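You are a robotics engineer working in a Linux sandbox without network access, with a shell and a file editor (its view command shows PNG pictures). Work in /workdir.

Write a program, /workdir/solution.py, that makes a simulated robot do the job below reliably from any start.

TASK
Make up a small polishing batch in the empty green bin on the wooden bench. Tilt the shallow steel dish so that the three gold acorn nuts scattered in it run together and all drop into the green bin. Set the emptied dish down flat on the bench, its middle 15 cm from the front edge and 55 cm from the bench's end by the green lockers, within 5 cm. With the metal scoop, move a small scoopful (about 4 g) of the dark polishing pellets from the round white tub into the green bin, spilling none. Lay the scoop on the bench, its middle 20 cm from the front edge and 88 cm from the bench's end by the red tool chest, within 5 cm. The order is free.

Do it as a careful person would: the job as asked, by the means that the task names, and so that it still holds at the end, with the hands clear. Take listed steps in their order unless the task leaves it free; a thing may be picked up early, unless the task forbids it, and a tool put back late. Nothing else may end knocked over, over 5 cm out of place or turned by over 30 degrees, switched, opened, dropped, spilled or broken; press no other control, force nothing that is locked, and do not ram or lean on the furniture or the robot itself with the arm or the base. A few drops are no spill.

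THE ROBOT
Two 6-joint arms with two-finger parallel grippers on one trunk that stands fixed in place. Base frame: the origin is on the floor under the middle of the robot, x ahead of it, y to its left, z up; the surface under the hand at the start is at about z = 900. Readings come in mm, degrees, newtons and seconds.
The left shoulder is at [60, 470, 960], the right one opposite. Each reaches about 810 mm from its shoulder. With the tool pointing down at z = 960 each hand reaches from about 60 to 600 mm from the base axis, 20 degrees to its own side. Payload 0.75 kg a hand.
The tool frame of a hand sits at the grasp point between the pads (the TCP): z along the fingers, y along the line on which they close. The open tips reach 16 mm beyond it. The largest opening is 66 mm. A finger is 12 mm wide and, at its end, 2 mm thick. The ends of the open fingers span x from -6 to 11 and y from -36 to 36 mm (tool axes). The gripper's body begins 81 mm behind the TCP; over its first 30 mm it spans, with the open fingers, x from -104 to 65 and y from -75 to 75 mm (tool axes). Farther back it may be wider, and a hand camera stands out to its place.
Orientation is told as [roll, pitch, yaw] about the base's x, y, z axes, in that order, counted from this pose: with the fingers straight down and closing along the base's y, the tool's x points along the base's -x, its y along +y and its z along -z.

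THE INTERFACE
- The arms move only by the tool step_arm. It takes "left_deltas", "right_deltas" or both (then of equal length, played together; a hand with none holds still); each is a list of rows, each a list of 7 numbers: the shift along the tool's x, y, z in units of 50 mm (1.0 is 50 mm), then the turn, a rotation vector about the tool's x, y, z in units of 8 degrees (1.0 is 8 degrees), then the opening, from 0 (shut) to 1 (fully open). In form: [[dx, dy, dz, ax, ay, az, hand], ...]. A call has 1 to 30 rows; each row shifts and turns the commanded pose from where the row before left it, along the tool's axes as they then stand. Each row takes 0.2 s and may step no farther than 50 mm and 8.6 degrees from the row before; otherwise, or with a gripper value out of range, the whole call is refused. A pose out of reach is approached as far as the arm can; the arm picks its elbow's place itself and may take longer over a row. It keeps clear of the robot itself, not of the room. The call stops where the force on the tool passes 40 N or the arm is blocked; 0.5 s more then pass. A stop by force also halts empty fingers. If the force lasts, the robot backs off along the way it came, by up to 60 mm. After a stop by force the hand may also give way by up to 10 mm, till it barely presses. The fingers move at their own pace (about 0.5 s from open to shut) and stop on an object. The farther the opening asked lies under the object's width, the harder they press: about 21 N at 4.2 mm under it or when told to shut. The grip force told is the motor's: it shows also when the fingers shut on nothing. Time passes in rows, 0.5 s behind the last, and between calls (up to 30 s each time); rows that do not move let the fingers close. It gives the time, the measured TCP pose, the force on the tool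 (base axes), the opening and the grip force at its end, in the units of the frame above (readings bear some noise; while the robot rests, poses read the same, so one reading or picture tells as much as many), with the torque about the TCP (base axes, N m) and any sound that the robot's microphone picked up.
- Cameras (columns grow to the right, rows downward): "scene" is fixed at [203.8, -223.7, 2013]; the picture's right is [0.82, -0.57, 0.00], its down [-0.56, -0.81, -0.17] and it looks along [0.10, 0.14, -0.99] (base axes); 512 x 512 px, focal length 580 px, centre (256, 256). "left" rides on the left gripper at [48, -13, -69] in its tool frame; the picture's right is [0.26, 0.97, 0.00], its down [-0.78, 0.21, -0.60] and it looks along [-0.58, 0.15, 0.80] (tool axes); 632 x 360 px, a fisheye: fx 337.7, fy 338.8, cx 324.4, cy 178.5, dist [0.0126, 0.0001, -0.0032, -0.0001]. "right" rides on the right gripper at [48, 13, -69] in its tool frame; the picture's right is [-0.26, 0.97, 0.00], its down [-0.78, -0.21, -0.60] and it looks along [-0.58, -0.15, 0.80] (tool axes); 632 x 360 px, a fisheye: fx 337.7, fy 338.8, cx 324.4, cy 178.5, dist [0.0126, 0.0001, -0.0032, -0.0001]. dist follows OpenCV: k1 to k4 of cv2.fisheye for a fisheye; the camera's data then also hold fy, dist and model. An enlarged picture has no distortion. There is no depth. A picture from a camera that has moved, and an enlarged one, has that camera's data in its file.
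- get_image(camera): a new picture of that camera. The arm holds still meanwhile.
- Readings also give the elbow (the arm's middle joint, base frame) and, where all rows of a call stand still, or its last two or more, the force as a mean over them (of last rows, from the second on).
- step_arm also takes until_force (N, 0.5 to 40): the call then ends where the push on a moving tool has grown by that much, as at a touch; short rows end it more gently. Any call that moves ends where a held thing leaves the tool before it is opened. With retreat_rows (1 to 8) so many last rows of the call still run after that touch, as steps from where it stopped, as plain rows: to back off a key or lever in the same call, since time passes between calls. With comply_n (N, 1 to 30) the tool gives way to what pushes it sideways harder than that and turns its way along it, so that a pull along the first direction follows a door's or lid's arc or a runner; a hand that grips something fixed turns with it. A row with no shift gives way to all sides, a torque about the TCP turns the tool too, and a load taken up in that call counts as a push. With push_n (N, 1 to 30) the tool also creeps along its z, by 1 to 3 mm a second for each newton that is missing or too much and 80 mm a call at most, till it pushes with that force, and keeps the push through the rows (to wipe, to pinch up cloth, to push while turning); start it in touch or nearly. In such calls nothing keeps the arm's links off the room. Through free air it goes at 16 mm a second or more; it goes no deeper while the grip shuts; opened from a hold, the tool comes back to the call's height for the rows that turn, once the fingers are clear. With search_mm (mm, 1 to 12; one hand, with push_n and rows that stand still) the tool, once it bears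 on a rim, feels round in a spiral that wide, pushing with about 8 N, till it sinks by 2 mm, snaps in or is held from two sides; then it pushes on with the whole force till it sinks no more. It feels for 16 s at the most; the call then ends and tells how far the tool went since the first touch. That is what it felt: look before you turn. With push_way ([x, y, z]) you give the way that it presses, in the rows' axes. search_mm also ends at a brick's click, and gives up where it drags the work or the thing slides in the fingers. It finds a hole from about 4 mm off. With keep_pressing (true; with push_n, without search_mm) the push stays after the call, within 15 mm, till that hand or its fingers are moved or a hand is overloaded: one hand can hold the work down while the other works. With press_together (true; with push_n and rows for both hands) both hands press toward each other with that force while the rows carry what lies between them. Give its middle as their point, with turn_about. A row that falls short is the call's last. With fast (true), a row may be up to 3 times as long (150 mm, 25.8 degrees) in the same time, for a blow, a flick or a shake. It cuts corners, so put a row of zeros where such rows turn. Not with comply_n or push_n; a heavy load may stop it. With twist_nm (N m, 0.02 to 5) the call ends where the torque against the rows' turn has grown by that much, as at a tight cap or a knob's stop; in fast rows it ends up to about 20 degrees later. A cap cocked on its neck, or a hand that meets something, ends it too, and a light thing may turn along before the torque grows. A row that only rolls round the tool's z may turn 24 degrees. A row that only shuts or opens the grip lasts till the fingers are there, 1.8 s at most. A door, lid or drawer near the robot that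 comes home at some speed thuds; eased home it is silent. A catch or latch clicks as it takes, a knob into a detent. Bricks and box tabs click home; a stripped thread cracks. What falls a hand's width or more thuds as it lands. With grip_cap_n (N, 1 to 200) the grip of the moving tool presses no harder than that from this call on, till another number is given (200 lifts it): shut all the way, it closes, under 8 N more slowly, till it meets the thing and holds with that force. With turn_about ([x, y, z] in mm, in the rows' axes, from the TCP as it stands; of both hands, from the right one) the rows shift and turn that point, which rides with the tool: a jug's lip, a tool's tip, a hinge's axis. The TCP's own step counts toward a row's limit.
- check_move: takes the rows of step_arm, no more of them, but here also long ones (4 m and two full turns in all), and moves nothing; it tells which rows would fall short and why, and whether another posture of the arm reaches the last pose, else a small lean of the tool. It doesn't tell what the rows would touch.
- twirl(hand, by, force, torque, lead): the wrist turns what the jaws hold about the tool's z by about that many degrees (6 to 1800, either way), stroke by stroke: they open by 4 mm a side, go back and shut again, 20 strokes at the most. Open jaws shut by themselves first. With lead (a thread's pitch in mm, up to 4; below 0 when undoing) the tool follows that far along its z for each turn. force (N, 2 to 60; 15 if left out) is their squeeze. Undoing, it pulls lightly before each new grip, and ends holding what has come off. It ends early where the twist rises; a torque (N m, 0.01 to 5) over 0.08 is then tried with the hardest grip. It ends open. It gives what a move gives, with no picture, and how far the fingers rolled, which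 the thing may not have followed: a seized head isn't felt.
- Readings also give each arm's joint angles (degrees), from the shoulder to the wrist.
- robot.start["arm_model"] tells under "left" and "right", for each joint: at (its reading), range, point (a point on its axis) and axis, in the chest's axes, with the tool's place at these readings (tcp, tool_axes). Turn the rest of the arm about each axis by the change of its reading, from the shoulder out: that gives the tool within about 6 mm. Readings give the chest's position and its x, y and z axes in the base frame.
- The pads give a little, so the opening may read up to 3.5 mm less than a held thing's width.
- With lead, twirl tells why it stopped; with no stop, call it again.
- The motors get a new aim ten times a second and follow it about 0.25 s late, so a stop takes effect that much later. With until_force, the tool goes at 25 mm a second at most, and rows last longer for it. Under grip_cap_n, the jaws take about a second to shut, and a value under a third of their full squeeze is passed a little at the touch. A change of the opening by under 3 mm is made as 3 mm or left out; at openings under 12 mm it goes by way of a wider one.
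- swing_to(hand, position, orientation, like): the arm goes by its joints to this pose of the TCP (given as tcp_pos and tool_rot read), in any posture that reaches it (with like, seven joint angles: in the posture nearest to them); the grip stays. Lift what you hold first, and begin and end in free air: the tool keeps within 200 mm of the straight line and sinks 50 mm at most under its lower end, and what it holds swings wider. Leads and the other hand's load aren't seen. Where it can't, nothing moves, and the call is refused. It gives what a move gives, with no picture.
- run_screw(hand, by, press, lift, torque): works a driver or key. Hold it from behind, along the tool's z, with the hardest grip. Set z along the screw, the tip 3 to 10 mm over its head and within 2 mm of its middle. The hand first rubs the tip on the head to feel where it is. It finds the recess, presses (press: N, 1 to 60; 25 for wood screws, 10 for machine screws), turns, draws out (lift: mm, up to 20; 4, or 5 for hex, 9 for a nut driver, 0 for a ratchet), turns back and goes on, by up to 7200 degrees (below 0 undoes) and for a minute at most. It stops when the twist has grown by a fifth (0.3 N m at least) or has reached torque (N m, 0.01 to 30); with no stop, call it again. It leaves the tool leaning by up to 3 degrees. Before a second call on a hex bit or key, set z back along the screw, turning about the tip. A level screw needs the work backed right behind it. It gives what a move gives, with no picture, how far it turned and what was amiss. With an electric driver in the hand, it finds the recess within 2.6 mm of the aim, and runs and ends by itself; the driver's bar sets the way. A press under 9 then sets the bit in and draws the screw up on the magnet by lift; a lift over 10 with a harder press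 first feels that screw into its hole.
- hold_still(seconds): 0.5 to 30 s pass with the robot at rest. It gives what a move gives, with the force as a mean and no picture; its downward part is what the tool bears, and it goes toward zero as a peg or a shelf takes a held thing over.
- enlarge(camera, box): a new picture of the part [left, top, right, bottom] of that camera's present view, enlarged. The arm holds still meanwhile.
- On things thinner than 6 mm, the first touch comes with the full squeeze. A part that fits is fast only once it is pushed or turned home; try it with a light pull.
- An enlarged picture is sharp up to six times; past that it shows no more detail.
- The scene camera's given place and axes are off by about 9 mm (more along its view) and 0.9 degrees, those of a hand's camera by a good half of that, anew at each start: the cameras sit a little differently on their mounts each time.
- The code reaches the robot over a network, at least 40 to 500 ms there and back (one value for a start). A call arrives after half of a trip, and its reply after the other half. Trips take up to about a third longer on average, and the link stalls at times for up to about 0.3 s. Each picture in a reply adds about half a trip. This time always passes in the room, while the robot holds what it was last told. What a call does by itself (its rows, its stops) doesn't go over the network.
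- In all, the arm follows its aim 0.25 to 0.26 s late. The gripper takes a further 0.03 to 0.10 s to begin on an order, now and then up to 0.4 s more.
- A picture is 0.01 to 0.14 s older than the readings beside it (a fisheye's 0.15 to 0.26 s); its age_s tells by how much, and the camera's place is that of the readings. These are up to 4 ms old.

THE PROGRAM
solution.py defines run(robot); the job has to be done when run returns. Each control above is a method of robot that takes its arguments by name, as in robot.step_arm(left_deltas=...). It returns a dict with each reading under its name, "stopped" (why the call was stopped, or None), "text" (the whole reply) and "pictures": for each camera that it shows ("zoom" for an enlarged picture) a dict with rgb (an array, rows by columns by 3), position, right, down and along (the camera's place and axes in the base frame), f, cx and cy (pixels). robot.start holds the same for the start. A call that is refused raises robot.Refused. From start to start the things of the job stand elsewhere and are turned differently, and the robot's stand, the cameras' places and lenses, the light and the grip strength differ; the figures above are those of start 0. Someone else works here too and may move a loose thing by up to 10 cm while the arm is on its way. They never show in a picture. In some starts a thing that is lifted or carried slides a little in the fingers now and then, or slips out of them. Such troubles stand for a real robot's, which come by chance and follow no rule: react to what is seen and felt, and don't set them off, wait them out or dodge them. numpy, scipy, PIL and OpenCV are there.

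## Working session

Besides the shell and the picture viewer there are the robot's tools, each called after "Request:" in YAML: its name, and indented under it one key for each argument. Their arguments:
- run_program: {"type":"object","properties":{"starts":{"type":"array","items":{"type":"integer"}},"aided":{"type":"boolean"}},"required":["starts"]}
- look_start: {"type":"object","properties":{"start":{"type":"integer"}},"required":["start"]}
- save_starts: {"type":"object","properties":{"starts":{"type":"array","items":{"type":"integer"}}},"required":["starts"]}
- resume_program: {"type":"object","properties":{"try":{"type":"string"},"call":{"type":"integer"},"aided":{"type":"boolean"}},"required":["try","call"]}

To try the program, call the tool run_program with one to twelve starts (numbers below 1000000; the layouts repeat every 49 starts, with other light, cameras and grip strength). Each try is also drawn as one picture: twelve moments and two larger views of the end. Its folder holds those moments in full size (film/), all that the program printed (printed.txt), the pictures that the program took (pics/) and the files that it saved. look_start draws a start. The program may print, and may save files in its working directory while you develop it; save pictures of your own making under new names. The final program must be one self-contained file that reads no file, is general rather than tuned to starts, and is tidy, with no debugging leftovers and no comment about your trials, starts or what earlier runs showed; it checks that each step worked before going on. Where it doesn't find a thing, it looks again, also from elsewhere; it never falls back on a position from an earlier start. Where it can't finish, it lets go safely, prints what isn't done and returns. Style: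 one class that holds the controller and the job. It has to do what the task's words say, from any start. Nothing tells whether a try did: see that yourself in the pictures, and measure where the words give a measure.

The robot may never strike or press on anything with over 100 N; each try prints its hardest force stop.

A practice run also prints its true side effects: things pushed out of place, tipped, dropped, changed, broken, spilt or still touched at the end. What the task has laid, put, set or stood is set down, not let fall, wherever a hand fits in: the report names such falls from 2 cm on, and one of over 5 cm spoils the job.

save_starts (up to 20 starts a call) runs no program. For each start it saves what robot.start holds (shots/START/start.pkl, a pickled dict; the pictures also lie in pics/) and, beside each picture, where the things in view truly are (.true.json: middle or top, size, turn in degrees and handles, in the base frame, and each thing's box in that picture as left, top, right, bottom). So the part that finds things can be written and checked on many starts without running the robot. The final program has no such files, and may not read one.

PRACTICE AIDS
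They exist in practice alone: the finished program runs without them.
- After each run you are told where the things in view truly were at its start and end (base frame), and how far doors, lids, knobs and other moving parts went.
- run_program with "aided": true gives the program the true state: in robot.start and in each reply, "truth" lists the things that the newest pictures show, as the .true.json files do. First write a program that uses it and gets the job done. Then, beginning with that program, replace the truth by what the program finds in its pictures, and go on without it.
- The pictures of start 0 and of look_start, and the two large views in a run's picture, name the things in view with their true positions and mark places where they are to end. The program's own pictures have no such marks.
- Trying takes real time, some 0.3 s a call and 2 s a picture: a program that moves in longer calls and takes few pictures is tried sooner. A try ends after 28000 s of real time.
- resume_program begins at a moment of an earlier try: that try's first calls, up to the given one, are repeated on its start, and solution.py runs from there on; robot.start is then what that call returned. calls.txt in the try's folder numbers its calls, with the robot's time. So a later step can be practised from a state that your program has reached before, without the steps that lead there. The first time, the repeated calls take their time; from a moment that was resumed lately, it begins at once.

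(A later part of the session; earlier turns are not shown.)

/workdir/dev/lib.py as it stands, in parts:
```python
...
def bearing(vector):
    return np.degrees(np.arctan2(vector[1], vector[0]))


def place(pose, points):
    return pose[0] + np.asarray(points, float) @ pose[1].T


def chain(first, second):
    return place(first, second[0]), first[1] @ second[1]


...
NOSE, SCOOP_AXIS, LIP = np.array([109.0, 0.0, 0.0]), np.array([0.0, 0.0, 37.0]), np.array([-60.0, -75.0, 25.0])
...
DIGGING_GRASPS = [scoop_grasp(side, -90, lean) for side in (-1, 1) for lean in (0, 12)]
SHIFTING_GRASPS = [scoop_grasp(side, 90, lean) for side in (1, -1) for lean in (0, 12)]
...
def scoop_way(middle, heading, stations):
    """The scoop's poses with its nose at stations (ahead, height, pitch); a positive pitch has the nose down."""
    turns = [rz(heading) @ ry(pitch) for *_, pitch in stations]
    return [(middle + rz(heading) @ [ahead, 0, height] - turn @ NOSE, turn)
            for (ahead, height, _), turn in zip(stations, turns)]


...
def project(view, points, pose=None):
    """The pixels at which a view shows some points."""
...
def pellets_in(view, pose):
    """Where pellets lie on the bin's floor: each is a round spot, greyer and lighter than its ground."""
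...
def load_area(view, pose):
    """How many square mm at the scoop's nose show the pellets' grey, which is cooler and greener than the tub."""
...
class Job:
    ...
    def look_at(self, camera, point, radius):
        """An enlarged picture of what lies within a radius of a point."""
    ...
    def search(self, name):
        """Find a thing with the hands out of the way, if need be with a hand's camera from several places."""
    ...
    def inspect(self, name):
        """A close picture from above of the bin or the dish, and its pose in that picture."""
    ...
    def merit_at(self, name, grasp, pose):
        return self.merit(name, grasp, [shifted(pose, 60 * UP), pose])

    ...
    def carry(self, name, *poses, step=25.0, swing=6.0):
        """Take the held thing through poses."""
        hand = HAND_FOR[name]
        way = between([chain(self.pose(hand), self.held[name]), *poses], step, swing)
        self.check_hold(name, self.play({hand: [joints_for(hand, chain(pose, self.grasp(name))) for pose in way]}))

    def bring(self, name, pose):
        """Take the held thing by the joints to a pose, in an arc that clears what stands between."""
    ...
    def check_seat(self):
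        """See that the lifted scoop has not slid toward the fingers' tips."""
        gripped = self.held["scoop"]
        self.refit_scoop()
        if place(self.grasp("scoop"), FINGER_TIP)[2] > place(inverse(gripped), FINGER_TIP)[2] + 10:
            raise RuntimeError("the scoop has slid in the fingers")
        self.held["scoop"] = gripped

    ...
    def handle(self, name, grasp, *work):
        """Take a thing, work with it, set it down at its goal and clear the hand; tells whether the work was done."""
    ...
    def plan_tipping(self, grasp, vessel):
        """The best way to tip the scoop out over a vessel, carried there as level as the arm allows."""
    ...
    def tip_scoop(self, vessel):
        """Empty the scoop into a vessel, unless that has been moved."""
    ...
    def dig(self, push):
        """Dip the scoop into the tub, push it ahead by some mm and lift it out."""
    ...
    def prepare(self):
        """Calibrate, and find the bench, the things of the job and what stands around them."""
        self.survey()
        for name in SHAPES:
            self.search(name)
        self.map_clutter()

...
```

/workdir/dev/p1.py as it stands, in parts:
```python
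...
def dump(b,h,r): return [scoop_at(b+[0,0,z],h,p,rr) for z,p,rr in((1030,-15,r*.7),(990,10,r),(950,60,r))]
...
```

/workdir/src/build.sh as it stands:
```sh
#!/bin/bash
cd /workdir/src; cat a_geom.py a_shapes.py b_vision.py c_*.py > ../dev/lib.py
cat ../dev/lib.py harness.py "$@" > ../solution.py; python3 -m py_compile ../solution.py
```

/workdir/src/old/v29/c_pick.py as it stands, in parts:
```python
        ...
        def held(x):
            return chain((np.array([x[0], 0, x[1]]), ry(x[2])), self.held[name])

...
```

```bash
cd /workdir/src; cat c_pick.py; cat a_shapes.py
```

```text
    def peer(self, hand, name, offsets, sight, rolls):
        """Bring a hand's camera to the first offset from a thing that it reaches, with the thing on a line of sight."""
        middle, turn = self.things[name]
        across, poses = turn[:, 1 if name == "dish" else 0], []
        for offset, roll in product(np.array(offsets), rolls):
            aimed = Rotation.align_vectors([-offset, rz(roll) @ across], [sight, [1, 0, 0]], [np.inf, 1])[0]
            poses.append(chain((middle + offset, aimed.as_matrix()), inverse(self.wide[hand].given)))
        self.jaws[hand] = 1.0
        self.swing({hand: joints_for(hand, max(poses, key=lambda pose: min(ease(hand, [pose]), 8)))})

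    def inspect(self, name):
        """A close picture from above of the bin or the dish, and its pose in that picture."""
        for offset in ([-15, 20, 320], [-40, 0, 340], [0, 45, 300]):
            self.search(name)
            nearer = [offset + k * np.array([-22, 26, -13]) for k in range(4)]
            self.peer("left", name, nearer, BEYOND_FINGERS, (0, 180))
            view = self.look_at("left", self.things[name][0], 85)
            pose, confirmed, denied = self.fit_on_bench(name, [(view, self.evidence(view, name))], self.things[name])
            self.park()
            if confirmed > 0.35 and denied < 0.2 and np.linalg.norm(pose[0] - self.things[name][0]) < 25:
                return view, pose
        raise RuntimeError(f"the {name} was not seen from above")

    def watch(self, hand):
        """Turn the idle hand's camera on the work, and keep its picture and the scene camera's for comparing."""
        self.peer(hand, *WATCH_POSTS[hand], BETWEEN_FINGERS, (0, 180, 30, 210, -30, 150))
        self.watched = [self.look("scene"), self.look(hand)]

    def stands(self, name):
        """Whether a thing still stands in its place; if it has been moved, bare bench shows where it was."""
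        for before in self.watched:
            body = (silhouette(before, name, self.things[name]) > 0) & (self.evidence(before, name) > 0.5)
            after = self.look(before.camera)
            bare = sample(after, self.evidence(after, name), ground_seen(before)) < -0.5
            if np.sum(body & bare) > 0.1 * body.sum() + 30:
                self.find(name, self.watched[1].camera)
                return False
        return True

    def check_stands(self, name):
        if not self.stands(name):
            raise RuntimeError(f"the {name} has been moved")

    # ---- taking up and setting down

    def holds(self, hand):
        return self.now[hand + "_width"] > 1.0 and self.now[hand + "_grip_force"] > 5

    def merit(self, name, grasp, way, *ignored):
        """The smallest margin of the joints, the gripper and the held thing along the thing's way."""
        tool = [chain(pose, grasp) for pose in way]
        margin = ease(HAND_FOR[name], tool, 0.4)  # a nearly straight arm reads its own friction as a knock
        if margin < 0:
            return margin - 100
        gaps = [self.clearance(np.vstack([place(pose, GRIPPER) for pose in tool]), name) - 8,
                self.clearance(np.vstack([place(pose, np.vstack(SHAPES[name])[::3]) for pose in way]), name, *ignored)]
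        return min(margin, 2 * min(gaps))

    def merit_at(self, name, grasp, pose):
        return self.merit(name, grasp, [shifted(pose, 60 * UP), pose])

    def grasp(self, name):
        return inverse(self.held[name])

    def check_hold(self, name, arrived):
        if not self.holds(HAND_FOR[name]):
            raise RuntimeError(f"the {name} is not in the hand")
        if not arrived:
            raise RuntimeError(f"the {name} was stopped on its way")

    def carry(self, name, *poses, step=25.0, swing=6.0):
        """Take the held thing through poses."""
        hand = HAND_FOR[name]
        way = between([chain(self.pose(hand), self.held[name]), *poses], step, swing)
        self.check_hold(name, self.play({hand: [joints_for(hand, chain(pose, self.grasp(name))) for pose in way]}))

    def bring(self, name, pose):
        """Take the held thing by the joints to a pose, in an arc that clears what stands between."""
        def score(rise):
            points = np.vstack([place(tool_pose(hand, q), body) for q in straight + rise * arc])
            return min(self.clearance(points, name), points[:, 2].min() - BENCH - 40, 30) - 0.1 * rise

        hand = HAND_FOR[name]
        straight = sweep(self.joints(hand), joints_for(hand, chain(pose, self.grasp(name))))
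        arc = np.sin(np.linspace(0, np.pi, len(straight) + 1))[1:, None] * [0, -1, 0, 0, 0, 0]
        body = np.vstack([place(self.held[name], np.vstack(SHAPES[name])), GRIPPER])
        self.check_hold(name, self.play({hand: straight + max(range(0, 25, 4), key=score) * arc}))

    def sight_scoop(self, grasp):
        """The scoop's pose as the camera of the hand that is to take it sees it from close by."""
        seen = self.things["scoop"]
        lookouts = [chain(seen, ([-15, 0, 33] - distance * grasp[1][:, 2], grasp[1])) for distance in (85, 70, 55)]
        self.travel("right", max(lookouts, key=lambda pose: min(ease("right", [pose]), 3)))
        view = self.look("right")
        pose, confirmed, denied = self.fit_on_bench("scoop", [(view, self.evidence(view, "scoop"))], seen, close=True)
        if confirmed < 0.35 or denied > 0.12 or np.linalg.norm(pose[0] - seen[0]) > 30:
            raise RuntimeError("the scoop has been moved")
        return pose

    def refit_scoop(self):
        """Measure how the scoop sits between the fingers, in whose plane it may slide and turn, if it shows there."""
        def pose_of(x):
            return chain(tool, chain((np.array([x[0], 0, x[1]]), ry(x[2])), self.held["scoop"]))

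        view, tool = self.look("right"), self.pose("right")
        pose, confirmed, denied = fit_outline("scoop", [(view, self.evidence(view, "scoop"))], pose_of, [3, 5, 8],
                                              np.array([8, 12, 20]))
        if confirmed < 0.15 or denied > 0.15:
            return False
        self.held["scoop"] = chain(inverse(tool), pose)
        return True

    def check_seat(self):
        """See that the lifted scoop has not slid toward the fingers' tips."""
        gripped = self.held["scoop"]
        self.refit_scoop()
        if place(self.grasp("scoop"), FINGER_TIP)[2] > place(inverse(gripped), FINGER_TIP)[2] + 10:
            raise RuntimeError("the scoop has slid in the fingers")
        self.held["scoop"] = gripped

    def take(self, name, grasp):
        """Grip and lift a thing; the grasp is the tool's pose in the thing's frame."""
        hand = HAND_FOR[name]
        self.jaws[hand] = OPENING[name]
        if name == "scoop":
            pose = self.sight_scoop(grasp)
        else:
            pose = self.things[name]
            self.travel(hand, chain(pose, shifted(grasp, 60 * UP)))
        for height in (40, 24, 10, 0):
            if not self.move(hand, chain(pose, shifted(grasp, height * UP)), step=15):
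                raise RuntimeError(f"the fingers met something at the {name}")
            if height == 40:
                self.check_stands(name)
        self.grip(hand, 0.0)
        self.held[name] = inverse(grasp)
        if not (self.holds(hand) and (self.refit_scoop() if name == "scoop" else self.stands(name))):
            del self.held[name]
            raise RuntimeError(f"the {name} was not gripped as planned")
        self.carry(name, shifted(pose, 15 * UP), step=8)
        self.carry(name, shifted(pose, 100 * UP))

    def goal(self, name):
        if name == "dish":
            return np.array([self.front + 150, self.ends["left"] - 550, BENCH])
        return np.array([self.front + 200, self.ends["right"] + 880, BENCH])

    def resting_places(self, name):
        """Poses near the goal from which the held thing can be taken again: the best, then the best of the unlike."""
        def score(pose):
            penalty = 0.3 * np.linalg.norm(pose[0] - self.goal(name)) + (name == "dish") * abs(bearing(pose[1][:, 0]))
            room = self.clearance(place(pose, np.vstack([body, body + 60 * UP])), name)
            return min(*(self.merit_at(name, grasp, pose) for grasp in grasps), 20) + 0.5 * min(room, 30) - penalty

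        body, grasps = np.vstack(SHAPES[name]), [self.grasp(name)] + DIGGING_GRASPS[:1] * (name == "scoop")
        headings = range(0, 360, 15) if name == "scoop" else (0, -10, 10, -20, 20)
        poses = sorted(((self.goal(name) + [dx, dy, 0], rz(heading))
                        for dx, dy, heading in product((0, -20, 20), (0, -20, 20), headings)), key=score, reverse=True)
        for _ in range(3):
            yield poses[0]
            poses = [pose for pose in poses if np.linalg.norm(place(pose, NOSE) - place(poses[0], NOSE)) > 25]

    def put_down(self, name, pose):
        """Lower the held thing to a pose on the bench, till it touches."""
        def lower(height, step):
            width = self.now[hand + "_width"]
            self.carry(name, shifted(pose, height * UP), step=step)
            if self.now[hand + "_width"] > width + 0.8:
                raise RuntimeError(f"the {name} has met something, which prises the fingers apart")

        hand = HAND_FOR[name]
        self.bring(name, chain(self.overhead(hand, chain(pose, self.grasp(name))), self.held[name]))
        lower(45, 25)
        if name == "scoop":
            self.refit_scoop()
        lower(12, 12)
        self.move(hand, chain(shifted(pose, -1 * UP), self.grasp(name)), step=5, until_force=10)
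        self.things[name] = pose

    def get_rid_of(self, name):
        """Set the held thing down at its goal; if it gets to no place there, let it down where it is."""
        hand = HAND_FOR[name]
        for pose in self.resting_places(name):
            if not self.holds(hand) or self.attempt(self.put_down, name, pose):
                return
            self.move(hand, self.overhead(hand, self.pose(hand)), step=15)
        lowest = place(chain(self.pose(hand), self.held[name]), np.vstack(SHAPES[name]))[:, 2].min()
        self.move(hand, shifted(self.pose(hand), (BENCH - lowest) * UP), step=5, until_force=15)

    def release(self, name):
        """Open the fingers and take the hand away."""
        hand = HAND_FOR[name]
        self.grip(hand, OPENING[name])
        self.held.pop(name, None)
        pose = self.pose(hand)
        self.move(hand, shifted(pose, -6 * pose[1][:, 2]), shifted(pose, 60 * UP - 10 * pose[1][:, 2]), step=15)
        self.park()

    def attempt(self, step, *arguments):
        """Run a step and tell whether it came to its end."""
        try:
            step(*arguments)
        except (RuntimeError, self.robot.Refused) as trouble:
            print(f"Interrupted: {trouble}")
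            return False
        return True

    def handle(self, name, grasp, *work):
        """Take a thing, work with it, set it down at its goal and clear the hand; tells whether the work was done."""
        self.watch(OTHER[HAND_FOR[name]])
        done = self.attempt(self.take, name, grasp) and (not work or self.attempt(*work))
        if name in self.held:
            self.get_rid_of(name)
        self.release(name)
        return done
def box(length, width, height):
    along = np.linspace(-0.5, 0.5, 7)
    ring = [(a, b) for a in along for b in along if 0.5 in (abs(a), abs(b))]
    return np.array([[a * length, b * width, z] for a, b in ring for z in (0, height)])


def cone(foot, rim, height):
    return np.array([rz(a) @ [r, 0, z] for a in range(0, 360, 10) for r, z in ((foot, 0), (rim, height))])


def trough(*sections):
    """Points on arcs across the x axis, each given as (x, half the width, height of its ends)."""
    across = np.linspace(-1, 1, 13)
    return np.array([[x, width * np.sin(1.3 * a) / np.sin(1.3), 2 + (height - 2) * (1 - np.cos(1.3 * a)) / 0.73]
                     for x, width, height in sections for a in across])


def rod(height, *sections):
    return np.array([[x, 0, height] + rx(a) @ [0, 0, r] for x, r in sections for a in range(0, 360, 30)])


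# The things as convex parts; each has its origin on the bench under its middle, the scoop its nose at +x.
BOWL = trough((-23, 35.5, 33), (15, 37.7, 33), (53, 38, 33), (70, 37.3, 28), (85, 36, 22), (97, 30.4, 15),
              (105, 20.6, 11), (109.5, 11, 7))
HANDLE = rod(24.7, (-109.5, 7), (-105, 9), (-95, 10), (-75, 9), (-45, 7.2), (-23, 5.7))
SHAPES = {"tub": [cone(74, 84, 80)], "bin": [box(160, 110, 60)], "dish": [box(120, 150, 25)], "scoop": [BOWL, HANDLE]}
# Steel walls mirror the bench, so only what lies within their rim is sure to look like steel.
FACES = {**SHAPES, "dish": [box(120, 150, 25)[1::2]],
         "scoop": [np.vstack([BOWL[::13], BOWL[12::13], BOWL[-13:]]), HANDLE]}
SYMMETRY = {"tub": 1, "bin": 180, "dish": 180, "scoop": 360}

# The scoop's nose and the axis that it rolls about, and the corner over which the dish pours.
NOSE, SCOOP_AXIS, LIP = np.array([109.0, 0.0, 0.0]), np.array([0.0, 0.0, 37.0]), np.array([-60.0, -75.0, 25.0])

HAND_FOR, OTHER = {"scoop": "right", "dish": "left"}, {"right": "left", "left": "right"}
OPENING = {"scoop": 0.35, "dish": 0.45}
FINGER_TIP = np.array([4.0, 0.0, 16.0])
BEYOND_FINGERS, BETWEEN_FINGERS = [0.03, -0.35, 0.94], [0.0, 0.0, 1.0]  # lines of sight in a hand camera's axes
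# From where the idle hand's camera watches: a thing and offsets from it.
WATCH_POSTS = {"left": ("tub", [[-260, 305, 420], [-210, 340, 430]]), "right": ("bin", [[-80, -380, 300]])}
ENOUGH_PELLETS, MOST_PELLETS = 7, 10  # about 4 g, at 0.47 g a pellet
PELLET_AREA = 35.0  # what one adds to the picture of a load, in square mm


def scoop_grasp(side, turn, lean):
    """The tool pinching the bowl's flat back wall beside the handle, where the scoop cannot droop."""
    rotation = rx(-side * lean) @ rz(turn) @ DOWN
    return np.array([-22.0, 18.5 * side, 17.0]) - rotation @ FINGER_TIP, rotation


def dish_grasp(along, lean):
    """The tool pinching the dish's left wall."""
    return np.array([along, 74.0, 23.5]), ry(-lean) @ DOWN


DIGGING_GRASPS = [scoop_grasp(side, -90, lean) for side in (-1, 1) for lean in (0, 12)]
SHIFTING_GRASPS = [scoop_grasp(side, 90, lean) for side in (1, -1) for lean in (0, 12)]
DISH_GRASPS = [dish_grasp(along, lean) for along in (0, -15, 15, -30, 30) for lean in (40, 30)]


def scoop_way(middle, heading, stations):
    """The scoop's poses with its nose at stations (ahead, height, pitch); a positive pitch has the nose down."""
    turns = [rz(heading) @ ry(pitch) for *_, pitch in stations]
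    return [(middle + rz(heading) @ [ahead, 0, height] - turn @ NOSE, turn)
            for (ahead, height, _), turn in zip(stations, turns)]


def dish_way(middle, heading, stations):
    """The dish's poses at stations (height of its pouring corner, tilt), with the row of nuts aimed at a middle."""
    way = []
    for height, tilt in stations:
        facing = rz(heading + (110 - tilt) / 5.5)
        turn = facing @ ry(tilt) @ rz(120)
        way.append((middle + facing @ [-37, -24, height] - turn @ LIP, turn))
    return way
```

```bash
cd /workdir/src; cat a_geom.py; cat x17.py x18.py x10.py harness.py z_run.txt
```

```text
"""Make up a polishing batch: a scoopful of pellets and three nuts go into the green bin.

The cameras and the arms' joints are first calibrated against the grain of the bench top. Things are
then found by fitting their outlines to the pictures, and are looked at again before each contact.
Lengths are in mm and angles in degrees; a pose is a pair (position, rotation matrix) in the base frame.
"""
from itertools import product
from types import SimpleNamespace

import cv2
import numpy as np
from scipy.optimize import least_squares, minimize
from scipy.spatial.transform import Rotation

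BENCH, CLUTTER_TOP = 900.0, 1040.0
UP = np.array([0.0, 0.0, 1.0])
DOWN = np.diag([-1.0, 1.0, -1.0])  # the tool pointing straight down

# The arms. Joint values are (yaw, shoulder, elbow, roll, pitch, twist); postures are the right arm's.
SHOULDER = {"left": np.array([60.0, 470.0, 960.0]), "right": np.array([60.0, -470.0, 960.0])}
MIRROR = {"left": np.array([-1, 1, 1, -1, 1, -1]), "right": np.ones(6)}
UPPER_ARM, FOREARM, HAND, CRANK = 305.9, 300.0, 200.0, 11.3
REACH = UPPER_ARM + FOREARM - 8  # nearer its full length the elbow may snap through
JOINT_LOW = np.array([-170, -100, 10, -170, 12, -170])
JOINT_HIGH = np.array([170, 68, 165, 170, 124, 170])
FRICTION_LOW = np.array([-0.25, -1.2, -0.6, -0.3, -0.5, -0.25])  # how far each joint trails its aim
FRICTION_HIGH = np.array([0.25, 0.35, 0.6, 0.3, 0.5, 0.25])
PARKED = np.array([-55, -30, 85, 0, 110, 0])
CALIBRATION_POSTURES = np.array([[-15, -10, 100, 35, 95, -35], [55, -15, 105, -50, 90, -115],
                                 [45, -10, 90, -45, 95, 10], [50, -5, 92, -20, 95, 110],
                                 [-35, -40, 120, 40, 80, 115], [-20, 22, 60, 55, 115, 95]])
END_POSTURE = {"left": np.array([-10, -3, 64, -16, 113, 65]), "right": np.array([-42, 10, 48, -18, 98, 32])}
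# Corners of the gripper's body in the tool's frame.
GRIPPER = np.array([[x, y, z] for x in (-104, -50, 0, 65) for y in (-28, 28) for z in (-81, -125)]
                   + [[x, y, z] for x in (-30, 35) for y in (-55, 55) for z in (-81, -111)]
                   + [[x, y, z] for x in (-40, 40) for y in (-40, 40) for z in (-160, -230)], float)

# A flat map of the bench's front part.
CELL = 2.0
MAP = np.stack(np.meshgrid(np.arange(150, 850, CELL), np.arange(-800, 800, CELL), [BENCH], indexing="ij"),
               -1)[:, :, 0]


def spin(vector):
    return Rotation.from_rotvec(np.radians(vector)).as_matrix()


def spin_of(rotation):
    return np.degrees(Rotation.from_matrix(rotation).as_rotvec())


def rx(angle):
    c, s = np.cos(np.radians(angle)), np.sin(np.radians(angle))
    return np.array([[1, 0, 0], [0, c, -s], [0, s, c]])


def ry(angle):
    c, s = np.cos(np.radians(angle)), np.sin(np.radians(angle))
    return np.array([[c, 0, s], [0, 1, 0], [-s, 0, c]])


def rz(angle):
    c, s = np.cos(np.radians(angle)), np.sin(np.radians(angle))
    return np.array([[c, -s, 0], [s, c, 0], [0, 0, 1]])


def bearing(vector):
    return np.degrees(np.arctan2(vector[1], vector[0]))


def place(pose, points):
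    return pose[0] + np.asarray(points, float) @ pose[1].T


def chain(first, second):
    return place(first, second[0]), first[1] @ second[1]


def inverse(pose):
    return -pose[1].T @ pose[0], pose[1].T


def shifted(pose, shift):
    return pose[0] + shift, pose[1]


def tool_pose(hand, q):
    """The tool's pose at some joint values."""
    upper, fore = rz(q[0]) @ ry(q[1] + CRANK), rz(q[0]) @ ry(q[1] + q[2])
    tool = fore @ rz(q[3]) @ ry(q[4]) @ rz(q[5])
    return SHOULDER[hand] + UPPER_ARM * upper[:, 2] + FOREARM * fore[:, 2] + HAND * tool[:, 2], tool


def joints_for(hand, pose):
    """The joint values, with the elbow up, that bring the tool to a pose or as near as it gets."""
    wrist = pose[0] - HAND * pose[1][:, 2] - SHOULDER[hand]
    span = np.clip(np.linalg.norm(wrist), 20, REACH)
    lean = np.arctan2(np.hypot(*wrist[:2]), wrist[2])
    upper = np.degrees(lean - np.arccos((UPPER_ARM ** 2 + span ** 2 - FOREARM ** 2) / (2 * UPPER_ARM * span)))
    fore = np.degrees(lean + np.arccos((FOREARM ** 2 + span ** 2 - UPPER_ARM ** 2) / (2 * FOREARM * span)))
    m = (rz(bearing(wrist)) @ ry(fore)).T @ pose[1]
    return np.array([bearing(wrist), upper - CRANK, fore - upper + CRANK, bearing(m[:, 2]),
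                     np.degrees(np.arccos(np.clip(m[2, 2], -1, 1))), bearing(m[2, :2] * [-1, 1])])


def sweep(start, goal, step=6.0):
    return np.linspace(start, goal, 2 + int(np.abs(goal - start).max() / step))[1:]


def between(poses, step=30.0, swing=6.0):
    """The poses after the first, filled in so that no step is longer or turns farther than given."""
    path = []
    for (p0, r0), (p1, r1) in zip(poses, poses[1:]):
        turn = spin_of(r0.T @ r1)
        count = int(np.ceil(max(np.linalg.norm(p1 - p0) / step, np.linalg.norm(turn) / swing, 1)))
        path += [(p0 + (p1 - p0) * k / count, r0 @ spin(turn * k / count)) for k in range(1, count + 1)]
    return path


def ease(hand, poses, per_mm=1.0):
    """How far the arm stays from its joints' limits and its full length along a way; below zero it falls short."""
    poses = poses[:1] + between(poses, 40, 12)
    q = np.array([joints_for(hand, pose) for pose in poses])
    if len(q) > 1 and np.abs(np.diff(q, axis=0)).max() > 90:
        return -90.0
    span = max(np.linalg.norm(p - HAND * r[:, 2] - SHOULDER[hand]) for p, r in poses)
    return min((q - JOINT_LOW).min(), (JOINT_HIGH - q).min(), per_mm * (REACH - span))


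def experiment(j):
    j.prepare(); j.robot.calls.clear(); rec=[]; n=[0]
    def area(shown):
        j.carry('scoop',shown,step=12,swing=2)
        pose=chain(j.pose('right'),j.held['scoop']); v=j.look_at('left',place(pose,NOSE),55)
        u=project(v,place(pose,[104,0,14])).astype(int); x,y=np.clip(u-110,0,632-220)
        j.robot.calls.clear()
        return round(load_area(v,pose)),v.rgb[y:y+220,x:x+220].copy()
    def work():
        j.check_seat(); tub=j.things['tub'][0]
        shown,=scoop_way(tub,185,[(5,128,55)]); j.bring('scoop',shown); load=0
        w=j.plan_tipping(j.grasp('scoop'),'bin'); h=bearing(w[0][1][:,0]); p=np.degrees(np.arcsin(-w[0][1][2,0]))
        for d in range(5):
            j.dig(min(max(2*(8-load),0)+4,18)); j.carry('scoop',shown,step=15,swing=4)
            A=[area(shown)]; load=A[0][0]/35
            if load>=4.5:
                s=n[0]%2; n[0]+=1
                if s:
                    t,=scoop_way(tub,200,[(0,110,68)]); side=t[1][:,1]*6
                    j.carry('scoop',t,step=12,swing=2)
                    j.carry('scoop',*[shifted(t,k*side) for k in (1,-1,1,-1,0)])
                    A.append(area(shown))
                j.carry('scoop',w[0],step=12,swing=2); A.append(area(shown)); load=A[-1][0]/35
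                rec.append((s,round(p),A))
            if load>10 or load<0.5: j.tip_scoop('tub'); load=0
        j.tip_scoop('tub')
    for k in range(6):
        scoop=j.search('scoop'); j.search('tub')
        grasp=max(DIGGING_GRASPS,key=lambda g:min(j.merit_at('scoop',g,scoop),12))
        if j.merit_at('scoop',grasp,scoop)<-50:
            j.handle('scoop',max(SHIFTING_GRASPS,key=lambda g:j.merit_at('scoop',g,scoop))); continue
        j.handle('scoop',grasp,work)
        pickle.dump(rec,open('rec.pkl','wb'))
    j.robot.calls.clear()
    print('pel',len(pellets_in(*j.inspect('bin'))),len(rec))
def experiment(j):
    j.prepare(); j.robot.calls.clear(); rec=[]; n=[0]
    def area(shown):
        j.carry('scoop',shown,step=12,swing=2)
        pose=chain(j.pose('right'),j.held['scoop']); v=j.look_at('left',place(pose,NOSE),55)
        u=project(v,place(pose,[104,0,14])).astype(int); x,y=np.clip(u-110,0,632-220)
        j.robot.calls.clear()
        return round(load_area(v,pose)),v.rgb[y:y+220,x:x+220].copy()
    def work():
        j.check_seat(); tub=j.things['tub'][0]
        shown,=scoop_way(tub,185,[(5,128,55)]); j.bring('scoop',shown); load=0
        w=j.plan_tipping(j.grasp('scoop'),'bin'); h=bearing(w[0][1][:,0]); p=np.degrees(np.arcsin(-w[0][1][2,0]))
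        for d in range(5):
            j.dig(min(max(2*(9-load),0)+4,18)); j.carry('scoop',shown,step=15,swing=4)
            A=[area(shown)]; load=A[0][0]/35
            if load>=6.5:
                s=n[0]%2; n[0]+=1; k=(5,2.5)[s]
                j.carry('scoop',w[0],step=k,swing=k/6); j.carry('scoop',shown,step=k,swing=k/6); A.append(area(shown)); load=A[-1][0]/35
                rec.append((s,round(p),A))
            if load>10 or load<0.5: j.tip_scoop('tub'); load=0
        j.tip_scoop('tub')
    for k in range(5):
        scoop=j.search('scoop'); j.search('tub')
        grasp=max(DIGGING_GRASPS,key=lambda g:min(j.merit_at('scoop',g,scoop),12))
        if j.merit_at('scoop',grasp,scoop)<-50:
            j.handle('scoop',max(SHIFTING_GRASPS,key=lambda g:j.merit_at('scoop',g,scoop))); continue
        j.handle('scoop',grasp,work)
        pickle.dump(rec,open('rec.pkl','wb'))
    j.robot.calls.clear()
    print('pel',len(pellets_in(*j.inspect('bin'))),len(rec))
def spy(j,extra=False):
    g=globals()
    def wrap(o,n,after):
        f=o[n] if isinstance(o,dict) else getattr(o,n)
        def w(*a,**k):
            r=f(*a,**k); after(r,*a); return r
        o.__setitem__(n,w) if isinstance(o,dict) else setattr(o,n,w)
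    def mark(t,*x): j.marks.append((t,len(j.robot.calls)-1,*x)); print(t,end='; ')
    wrap(g,'pellets_in',lambda r,*a:mark('pel %d'%len(r)))
    wrap(g,'load_area',lambda r,v,p:mark('a%d'%r,v.pose,p))
    wrap(g,'nuts_in',lambda r,v,n,p:mark('%s nuts %d'%(n,len(r))))
    wrap(j,'release',lambda r,n:print('#%d'%len(j.robot.calls),end=' '))
    f=j.dig
    def dig(p): print('p%.0f'%p,end=' '); f(p)
    j.dig=dig
    f2=j.tip_scoop; f3=j.carry
    def tip(v):
        print('tip',v,end='; ')
        def carry(*a,**k):
            f3(*a,**k); j.look_at('left',place(chain(j.pose('right'),j.held['scoop']),NOSE)-20*UP,90); j.marks.append(('t',len(j.robot.calls)-1))
        if extra and v=='bin': j.carry=carry
        try: return f2(v)
        finally: j.carry=f3
    j.tip_scoop=tip
def experiment(j):
    spy(j); j.do(); print()
import pickle, time, traceback
np.set_printoptions(precision=1, suppress=True, linewidth=220)
NAMES={'tub':'tub of tumbling media','bin':'finished bin','dish':'parts dish','scoop':'flour scoop'}
class Tap:
    def __init__(s,r): s.r=r; s.start=r.start; s.Refused=r.Refused; s.calls=[]; s.tr={}; s.note(r.start)
    def note(s,rep):
        t=rep.get('truth') or []
        if isinstance(t,dict): t=t['things']
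        d={}
        for x in t: d.setdefault(x['name'],[]).append(x)
        s.tr.update(d); return {k:v for k,v in d.items() if k in NAMES.values() or 'nut' in k}
    def __getattr__(s,n):
        def f(**kw):
            rep=getattr(s.r,n)(**kw); t=s.note(rep)
            s.calls.append((n,kw if n!='step_arm' else {},{**{k:v for k,v in rep.items() if k not in('truth','text')},'tr':t}))
            if rep.get('stopped') and 'as much as was asked' not in rep['stopped']: print('STOP',len(s.calls),rep['stopped'][11:70])
            return rep
        return f
def T(j,name): return j.robot.tr[NAMES[name]][0]
def run(robot):
    j=Job(Tap(robot)); j.marks=[]
    try: experiment(j)
    except Exception: traceback.print_exc(limit=-3,file=__import__('sys').stdout)
    pickle.dump(dict(start={k:v for k,v in robot.start.items()},calls=j.robot.calls,marks=j.marks,state={k:getattr(j,k,None) for k in('zero','mount','wood','things','held','front','ends')}),open('log.pkl','wb'))


def run(robot):
    Job(robot).do()
```

```bash
cd /workdir/src; cat b_vision.py; cat ../dev/u26.py ../dev/u27.py ../dev/ev.py
```

```text
def lens(view, angle):
    return angle * (1 + np.polyval([*view.dist[::-1], 0], angle * angle))


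def project(view, points, pose=None):
    """The pixels at which a view shows some points."""
    position, rotation = pose or view.pose
    d = (np.asarray(points, float) - position) @ rotation
    off_axis = np.hypot(d[..., 0], d[..., 1]) + 1e-9
    if view.dist is None:
        scale = 1 / np.maximum(d[..., 2], 1e-3)
    else:
        scale = lens(view, np.arctan2(off_axis, d[..., 2])) / off_axis
    return np.clip(view.centre + view.focal * d[..., :2] * scale[..., None], -3000, 3000)


def rays(view, pixels):
    """Directions in the camera's own axes."""
    m = (np.asarray(pixels, float) - view.centre) / view.focal
    radius = np.linalg.norm(m, axis=-1, keepdims=True) + 1e-9
    angle = np.arctan(radius)
    if view.dist is not None:
        for _ in range(6):
            angle = angle + radius - lens(view, angle)
    return np.concatenate([m / radius * np.sin(angle), np.cos(angle)], -1)


def landing(pose, directions):
    """Where rays from a camera meet the plane of the bench top."""
    d = directions @ pose[1].T
    return pose[0] + d * (BENCH - pose[0][2]) / np.minimum(d[..., 2:], -1e-3)


def ground_seen(view):
    """For each pixel the point where its ray meets the plane of the bench top."""
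    rows, columns = np.mgrid[:len(view.tone), :view.tone.shape[1]]
    return landing(view.pose, rays(view, np.dstack([columns, rows])))


def sample(view, image, points, pose=None):
    """The values of a view's image at some points in space."""
    pixels = project(view, points, pose).astype(np.float32).reshape(-1, np.shape(points)[-2], 2)
    return cv2.remap(image.astype(np.float32), pixels, None, cv2.INTER_LINEAR).reshape(np.shape(points)[:-1])


def nudged(pose, change):
    return pose[0] + change[:3], spin(change[3:]) @ pose[1]


def blur(image, sigma):
    return cv2.GaussianBlur(image.astype(np.float32), (0, 0), sigma)


def tones(rgb):
    """Warmth, greenness and lightness of each pixel, on a logarithmic scale."""
    red, green, blue = np.log(blur(rgb, 0.8) + 6).transpose(2, 0, 1)
    return np.dstack([red - blue, green - (red + blue) / 2, (red + green + blue) / 3])


def wood_tone(tone):
    """The commonest brown among the pixels."""
    brown = tone[(np.abs(tone - [0.8, 0.05, 4.7]) < [0.45, 0.12, 0.9]).all(-1)]
    if len(brown) < 500:
        raise RuntimeError("a camera does not see the bench")
    middle = np.median(brown, 0)
    return np.median(brown[(np.abs(brown - middle) < [0.15, 0.07, 0.6]).all(-1)], 0)


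def is_wood(view):
    warm, green, light = view.tone.transpose(2, 0, 1)
    return (np.abs(warm) < 0.2) & (np.abs(green) < 0.07) & (light > -0.9) & (light < 0.5)


def grain(view, pose):
    """The wood's pattern as the view shows it on the map, and where it shows it."""
    wood = cv2.morphologyEx(is_wood(view).astype(np.uint8), cv2.MORPH_CLOSE, np.ones((3, 3)))
    wood = cv2.erode(wood, np.ones((7, 7)), borderValue=0)
    d = MAP - pose[0]
    reach = np.linalg.norm(d, axis=2)
    sharp = (reach ** 2 < -3.5 * d[..., 2] * view.focal[0]) & (d @ pose[1][:, 2] > 0.3 * reach)
    seen = ((sample(view, wood, MAP, pose) > 0.99) & sharp).astype(np.float32)
    light = sample(view, view.tone[..., 2], MAP, pose) * seen
    fine, coarse = (blur(light, sigma) / (blur(seen, sigma) + 1e-4) for sigma in (1.2, 6))
    return np.tanh((fine - coarse) / 0.06) * seen, seen


def match_grain(view, pose, reference, reach, half=22):
    """Pairs of rays of the view and the points of the reference map that show the same grain."""
    def correlate(area, patch):
        return cv2.matchTemplate(area, patch, cv2.TM_CCORR)

    pattern, seen = grain(view, pose)
    n = int(reach / CELL)
    known_pattern, known = (np.pad(image, n) for image in reference)
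    here, there = [], []
    for i in range(0, len(MAP) - 2 * half, half):
        for j in range(0, MAP.shape[1] - 2 * half, half):
            box = np.s_[i:i + 2 * half, j:j + 2 * half]
            wide = np.s_[i:i + 2 * (half + n), j:j + 2 * (half + n)]
            patch, mask = pattern[box], seen[box]
            if mask.mean() < 0.5:
                continue
            power = correlate(known_pattern[wide] ** 2, mask) * correlate(known[wide], patch ** 2)
            shared = np.minimum(1, correlate(known[wide], mask) / (0.4 * mask.size))
            score = correlate(known_pattern[wide], patch) / np.sqrt(np.maximum(power, 1e-3)) * shared
            k, l = np.unravel_index(score.argmax(), score.shape)
            if score[k, l] > 0.5 and 0 < min(k, l) and max(k, l) < 2 * n:
                peak = [0.5 * (a - c) / (a - 2 * b + c - 1e-9)
                        for a, b, c in (score[k - 1:k + 2, l], score[k, l - 1:l + 2])]
                here.append(MAP[box][mask > 0].mean(0))
                there.append(here[-1] + CELL * np.array([k - n + peak[0], l - n + peak[1], 0]))
    return (np.reshape(here, (-1, 3)) - pose[0]) @ pose[1], np.reshape(there, (-1, 3))


def register(view, reference):
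    """Those matches of a hand's view with the map that agree on one place of its camera."""
    def misses(change):
        return (landing(nudged(view.pose, change), directions) - points)[:, :2]

    change, leeway = np.zeros(6), np.array([20, 20, 20, 4, 4, 4])
    for reach, scatter in ((80, 6), (20, 2), (8, 1)):
        directions, points = match_grain(view, nudged(view.pose, change), reference, reach)
        if len(points) < 8:
            return directions[:0], points[:0]
        for scale in (4 * scatter, scatter):
            change = least_squares(lambda x: np.append(misses(x), x / leeway), change, loss="cauchy",
                                   f_scale=scale, x_scale=leeway).x
    good = np.linalg.norm(misses(change), axis=1) < 2.5
    good &= good.mean() > 0.6 and good.sum() >= 8
    return directions[good], points[good]


def ground_at(x, y):
    return np.stack(np.meshgrid(x, y, [BENCH], indexing="ij"), -1)[:, :, 0]


def fill(shape, outlines):
    mask = np.zeros(shape[:2], np.uint8)
    for outline in outlines:
        cv2.fillConvexPoly(mask, cv2.convexHull(np.round(outline * 16).astype(np.int32)), 1, cv2.LINE_8, 4)
    return mask


def silhouette(view, name, pose):
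    return fill(view.tone.shape, [project(view, place(pose, part)) for part in SHAPES[name]])


def contour(view, parts, pose, spacing=4.0):
    """Pixels along the outline of some convex parts in a view, with their outward normals one mm long."""
    hulls = [cv2.convexHull(project(view, place(pose, part)).astype(np.float32))[:, 0] for part in parts]
    pixels_per_mm = view.focal[0] / np.linalg.norm(pose[0] - view.pose[0])
    points, normals = [], []
    for hull in hulls:
        sides = np.roll(hull, -1, 0) - hull
        lengths = np.linalg.norm(sides, axis=1) + 1e-9
        ends = np.cumsum(lengths)
        along = np.linspace(0, ends[-1], 1 + int(ends[-1] / (spacing * pixels_per_mm)), endpoint=False)
        k = np.searchsorted(ends, along, side="right")
        points.append(hull[k] + sides[k] * (1 - (ends[k] - along) / lengths[k])[:, None])
        normals.append(sides[k, ::-1] * [1, -1] / lengths[k, None] * pixels_per_mm)
    points, normals = np.concatenate(points), np.concatenate(normals)
    outer = np.ones(len(points), bool)
    for hull in hulls if len(hulls) > 1 else []:
        sides, offsets = np.roll(hull, -1, 0) - hull, (points + normals)[:, None] - hull
        outer &= (sides[:, 0] * offsets[..., 1] - sides[:, 1] * offsets[..., 0] < 0).any(1)
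    return points[outer], normals[outer]


def flanks(view, evidence, name, pose, depths):
    """The evidence just inside the outline of a thing's face, and just outside that of its body."""
    sides = []
    for parts, sign in ((FACES[name], -1), (SHAPES[name], 1)):
        points, normals = contour(view, parts, pose)
        pixels = points[:, None] + sign * normals[:, None] * np.array(depths)[:, None]
        sides.append(cv2.remap(evidence, pixels.astype(np.float32), None, cv2.INTER_LINEAR).mean(1))
    return sides


def fit_outline(name, sights, pose_of, steps, leeway=None):
    """Vary a thing's pose till its outline parts it best from its ground in all (view, evidence) pairs.

    Gives the pose and the shares of the outline that the pictures confirm and that they deny.
    """
    def cost(x, depths):
        sides = [flanks(*sight, name, pose_of(x), depths) for sight in sights]
        doubt = 0 if leeway is None else 0.02 * np.sum((x / leeway) ** 2)
        return sum(outside.mean() - inside.mean() for inside, outside in sides) + doubt

    x = np.zeros(len(steps))
    for depths, size in (([2, 5, 9, 14], 1.0), ([0.7, 1.5, 3, 5], 0.4), ([0.5, 1, 2], 0.15)):
        simplex = x + np.vstack([0 * x, np.diag(steps)]) * size
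        x = minimize(cost, x, args=(depths,), method="Nelder-Mead",
                     options=dict(initial_simplex=simplex, xatol=0.3 * size, fatol=0.01)).x
    return (pose_of(x), *agreement(name, sights, pose_of(x)))


def agreement(name, sights, pose):
    """The shares of a thing's outline that the pictures confirm and that they deny."""
    sides = [flanks(*sight, name, pose, [4, 6]) for sight in sights]
    confirmed = [min(np.mean(inside > 0.3), np.mean(1 - outside) / 2) for inside, outside in sides]
    denied = [np.mean(inside < -0.3) for inside, _ in sides]
    return max(confirmed), max(denied)


def candidates(name, sights, count=3):
    """The likeliest poses of a thing anywhere on the map."""
    height = max(part[:, 2].max() for part in SHAPES[name]) / 2
    ground = (MAP + height * UP)[::2, ::2]
    evidence = np.clip(sum(sample(view, image, ground) for view, image in sights), -1, 3)
    headings = np.arange(0, SYMMETRY[name], 8)
    scores = []
    for heading in headings:
        body = fill((71, 71), [(part @ rz(heading).T)[:, 1::-1] / (2 * CELL) + 35 for part in SHAPES[name]])
        rim = cv2.dilate(body, np.ones((9, 9))) - body
        scores.append(cv2.filter2D(evidence, -1, body / body.sum() - rim / rim.sum(),
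                                   borderType=cv2.BORDER_CONSTANT))
    best, turned = np.max(scores, 0), np.argmax(scores, 0)
    poses = []
    for _ in range(count):
        cell = np.unravel_index(best.argmax(), best.shape)
        poses.append((ground[cell] - height * UP, rz(headings[turned[cell]])))
        best[np.linalg.norm(ground - ground[cell], axis=2) < 50] = -9
    return poses


def edge_along(found, seen, coordinates, width):
    """Where along the first axis the share of found among the seen cells rises, or None without a clear rise."""
    found, seen = (np.convolve(cells.sum(1), np.ones(width), "valid") for cells in (found * seen, seen))
    share = np.where(seen > 10 * width, found / np.maximum(seen, 1), np.nan)
    rise = np.nan_to_num(share[width:] - share[:-width])
    k = rise.argmax()
    return coordinates[k + width - 1:k + width + 1].mean() if rise[k] > 0.4 else None


def disc(radius):
    return cv2.getStructuringElement(cv2.MORPH_ELLIPSE, (2 * radius + 1,) * 2)


def floor_of(name, height):
    """A grid with cells of half a mm across the bin or the dish, in its own frame."""
    length, width, _ = SHAPES[name][0].max(0) - 1
    return ground_at(np.arange(-length, length, 0.5), np.arange(-width, width, 0.5)) + (height - BENCH) * UP


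def pellets_in(view, pose):
    """Where pellets lie on the bin's floor: each is a round spot, greyer and lighter than its ground."""
    grid = floor_of("bin", 7)
    red, green, blue = (blur(sample(view, view.rgb[..., k], place(pose, grid)), 1.3) for k in range(3))
    rest = (red + blue) / 2
    grey = (rest - np.percentile(rest / (green + 1), 20) * green) / (green + 2)
    grey, spot = (cv2.morphologyEx(image, cv2.MORPH_OPEN, disc(4)) for image in (grey, grey + np.log(rest + 2) / 4))
    (xx, xy), (_, yy) = map(np.gradient, np.gradient(blur(spot, 3)))
    roundness = -100 * ((xx + yy) / 2 + np.hypot((xx - yy) / 2, xy))
    floor_shows = blur(green - rest, 2) / np.median(green - rest)
    solid = (floor_shows < 0.65) & (blur(grey, 2) > 0.1 + 0.3 * floor_shows) & (np.abs(grid[..., 1]) < 51)
    return grid[(roundness == cv2.dilate(roundness, disc(10))) & (roundness > 0.3) & solid]


def load_area(view, pose):
    """How many square mm at the scoop's nose show the pellets' grey, which is cooler and greener than the tub."""
    steps = np.stack(np.meshgrid(*[np.arange(-40, 40, 0.5)] * 2), -1)
    grid = place(pose, [104, 0, 14]) + steps @ view.pose[1][:, :2].T
    warm, green, light = (blur(sample(view, view.tone[..., k], grid), 1.3) for k in range(3))
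    below = (steps[..., 1] > 15) & (warm < -0.25)
    if below.sum() < 1000:
        raise RuntimeError("the tub is not seen behind the scoop")
    wall = below & (warm > np.percentile(warm[below], 40)) & (light > np.percentile(light[below], 30))
    cooler, greener = warm / np.median(warm[wall]) - 1, green - np.median(green[wall])
    pellets = np.hypot((cooler - 0.42) / 0.28, (greener - 0.07) / 0.058) < 1
    pellets &= (sample(view, view.rgb.max(2), grid) < 240) & (np.linalg.norm(steps, axis=2) < 36)
    return cv2.morphologyEx(pellets.astype(np.uint8), cv2.MORPH_OPEN, disc(4)).sum() / 4


def nuts_in(view, name, pose):
    """Where nuts lie in the bin or the dish; they mirror their surroundings, but with little blue."""
    grid, found = floor_of(name, 18), []
    red, blue = (blur(sample(view, view.rgb[..., k], place(pose, grid)), 1.5) for k in (0, 2))
    warm = np.log((red + 4) / (blue + 4))
    gold = cv2.morphologyEx((warm > np.median(warm) + 0.45).astype(np.float32), cv2.MORPH_CLOSE, disc(6))
    while True:
        share = cv2.filter2D(gold, -1, disc(28) / disc(28).sum(), borderType=cv2.BORDER_CONSTANT)
        _, best, _, cell = cv2.minMaxLoc(share)
        if best < 0.4:
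            return np.reshape(found, (-1, 3))
        found.append(grid[cell[::-1]])
        cv2.circle(gold, cell, 38, 0, -1)


from replay import *
import glob,sys,os
tot={}; ims=[]
for d in sorted(glob.glob('/workdir/runs/%s*'%sys.argv[1])):
    rec=pickle.load(open(glob.glob(d+'/**/rec.pkl',recursive=True)[0],'rb')); s=[]
    for k,p,A in rec:
        a=[x[0] for x in A]; dl=np.diff(a)
        s.append('%d:%d'%(k,a[0])+''.join('%+d'%x for x in dl))
        tot.setdefault(k,[]).append(dl)
        if dl[-1]<-22 and len(ims)<40:
            im=np.hstack([A[-2][1],A[-1][1]]); cv2.putText(im,'%s s%d %d'%(d[-3:],k,dl[-1]),(3,18),0,.6,(255,0,0),2); ims.append(im)
    print(d[-3:],'p',p,*s)
for k,v in tot.items(): v=np.array(v); print(k,len(v),'loss<-22',(v<-22).sum(0),'gain>22',(v>22).sum(0),'mean',v.mean(0))
if os.path.exists('m.png'): os.remove('m.png')
tile(ims,4,'m.png',1)
from replay import *
import glob,sys,os
ims=[]
for d in sorted(glob.glob('/workdir/runs/%s*'%sys.argv[1])):
    C=pickle.load(open(d+'/log.pkl','rb'))['calls']
    k=[c for c in C if c[0]=='enlarge' and c[1]['camera']=='left'][-1]
    im=np.uint8(255*(k[2]['pictures']['zoom']['rgb']/255.)**.7); im=np.ascontiguousarray(im[:460]); cv2.putText(im,d[-3:],(3,22),0,.8,(255,255,0),2); ims.append(im)
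if os.path.exists('m.png'): os.remove('m.png')
tile(ims,4,'m.png',.72)
from replay import *
import sys,glob,os
ims=[]
for run in sorted(os.path.basename(p) for p in glob.glob('/workdir/runs/'+sys.argv[1])):
    D=Replay(run).D; tr={}
    for c in D['calls']: tr.update(c[2]['tr'])
    t0=D['start']['truth']; t0=t0['things'] if isinstance(t0,dict) else t0
    d0=[t for t in t0 if t['name']=='parts dish'][0]['centre']; top=np.array([d0[0]+260,d0[1]-400])
    e=lambda n,g:np.int32(np.array(tr[n][0]['centre'][:2])-g)
    b=tr['finished bin'][0]; inb=[(np.abs((np.array(n['centre'])-b['centre'])@rz(b['yaw']))[:2]<np.array(b['size'][:2])/2).all() for n in tr['tarnished acorn nut']]
    m=[m for m in D['marks'] if m[0].startswith('pel')][-1]
    print(run,'dish',e('parts dish',top+[-250,500]),'scoop',e('flour scoop',top+[-200,-170]),'nuts',sum(inb),m[0])
    k=max(i for i in range(m[1]+1) if D['calls'][i][0]=='enlarge' and D['calls'][i][1]['camera']=='left')
    im=D['calls'][k][2]['pictures']['zoom']['rgb']; im=np.uint8(255*(im/255.)**.7); w=im.shape[1]; im=np.ascontiguousarray(im[:,int(w*.12):int(w*.88)])
    cv2.putText(im,run[9:]+' '+m[0],(5,25),0,.8,(255,255,0),2); ims.append(im)
if os.path.exists('m.png'): os.remove('m.png')
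tile(ims,4,'m.png',0.95)
```

```bash
cd /workdir/src; cat > x19.py <<'E'
def experiment(j):
    j.prepare(); j.robot.calls.clear(); rec=[]; n=[0]
    def area(shown):
        j.carry('scoop',shown,step=30,swing=6)
        pose=chain(j.pose('right'),j.held['scoop']); v=j.look_at('left',place(pose,NOSE),55)
        u=project(v,place(pose,[104,0,14])).astype(int); x,y=np.clip(u-110,0,632-220)
        j.robot.calls.clear()
        return round(load_area(v,pose)),v.rgb[y:y+220,x:x+220].copy()
    def work():
        j.check_seat(); tub=j.things['tub'][0]
        shown,=scoop_way(tub,185,[(5,128,55)]); j.bring('scoop',shown); load=0
        w=j.plan_tipping(j.grasp('scoop'),'bin'); h=bearing(w[0][1][:,0]); p=np.degrees(np.arcsin(-w[0][1][2,0]))
        def dwell():
            t,=scoop_way(tub,h,[(0,115,p+4)]); j.carry('scoop',t,step=15,swing=4); j.robot.hold_still(seconds=20); A.append(area(shown))
        def trip():
            j.carry('scoop',w[0],step=30,swing=6); A.append(area(shown))
        for d in range(5):
            j.dig(min(max(2*(9-load),0)+4,18)); j.carry('scoop',shown,step=15,swing=4)
            A=[area(shown)]; load=A[0][0]/35
            if load>=6.5:
                s=n[0]%2; n[0]+=1
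                for f in ((dwell,trip),(trip,dwell))[s]: f()
                load=A[-1][0]/35
                rec.append((s,round(p),A))
            if load>10 or load<0.5: j.tip_scoop('tub'); load=0
        j.tip_scoop('tub')
    for k in range(5):
        scoop=j.search('scoop'); j.search('tub')
        grasp=max(DIGGING_GRASPS,key=lambda g:min(j.merit_at('scoop',g,scoop),12))
        if j.merit_at('scoop',grasp,scoop)<-50:
            j.handle('scoop',max(SHIFTING_GRASPS,key=lambda g:j.merit_at('scoop',g,scoop))); continue
        j.handle('scoop',grasp,work)
        pickle.dump(rec,open('rec.pkl','wb'))
    j.robot.calls.clear()
    print('pel',len(pellets_in(*j.inspect('bin'))),len(rec))
E
./build.sh x19.py
```

```text
(no output)
```

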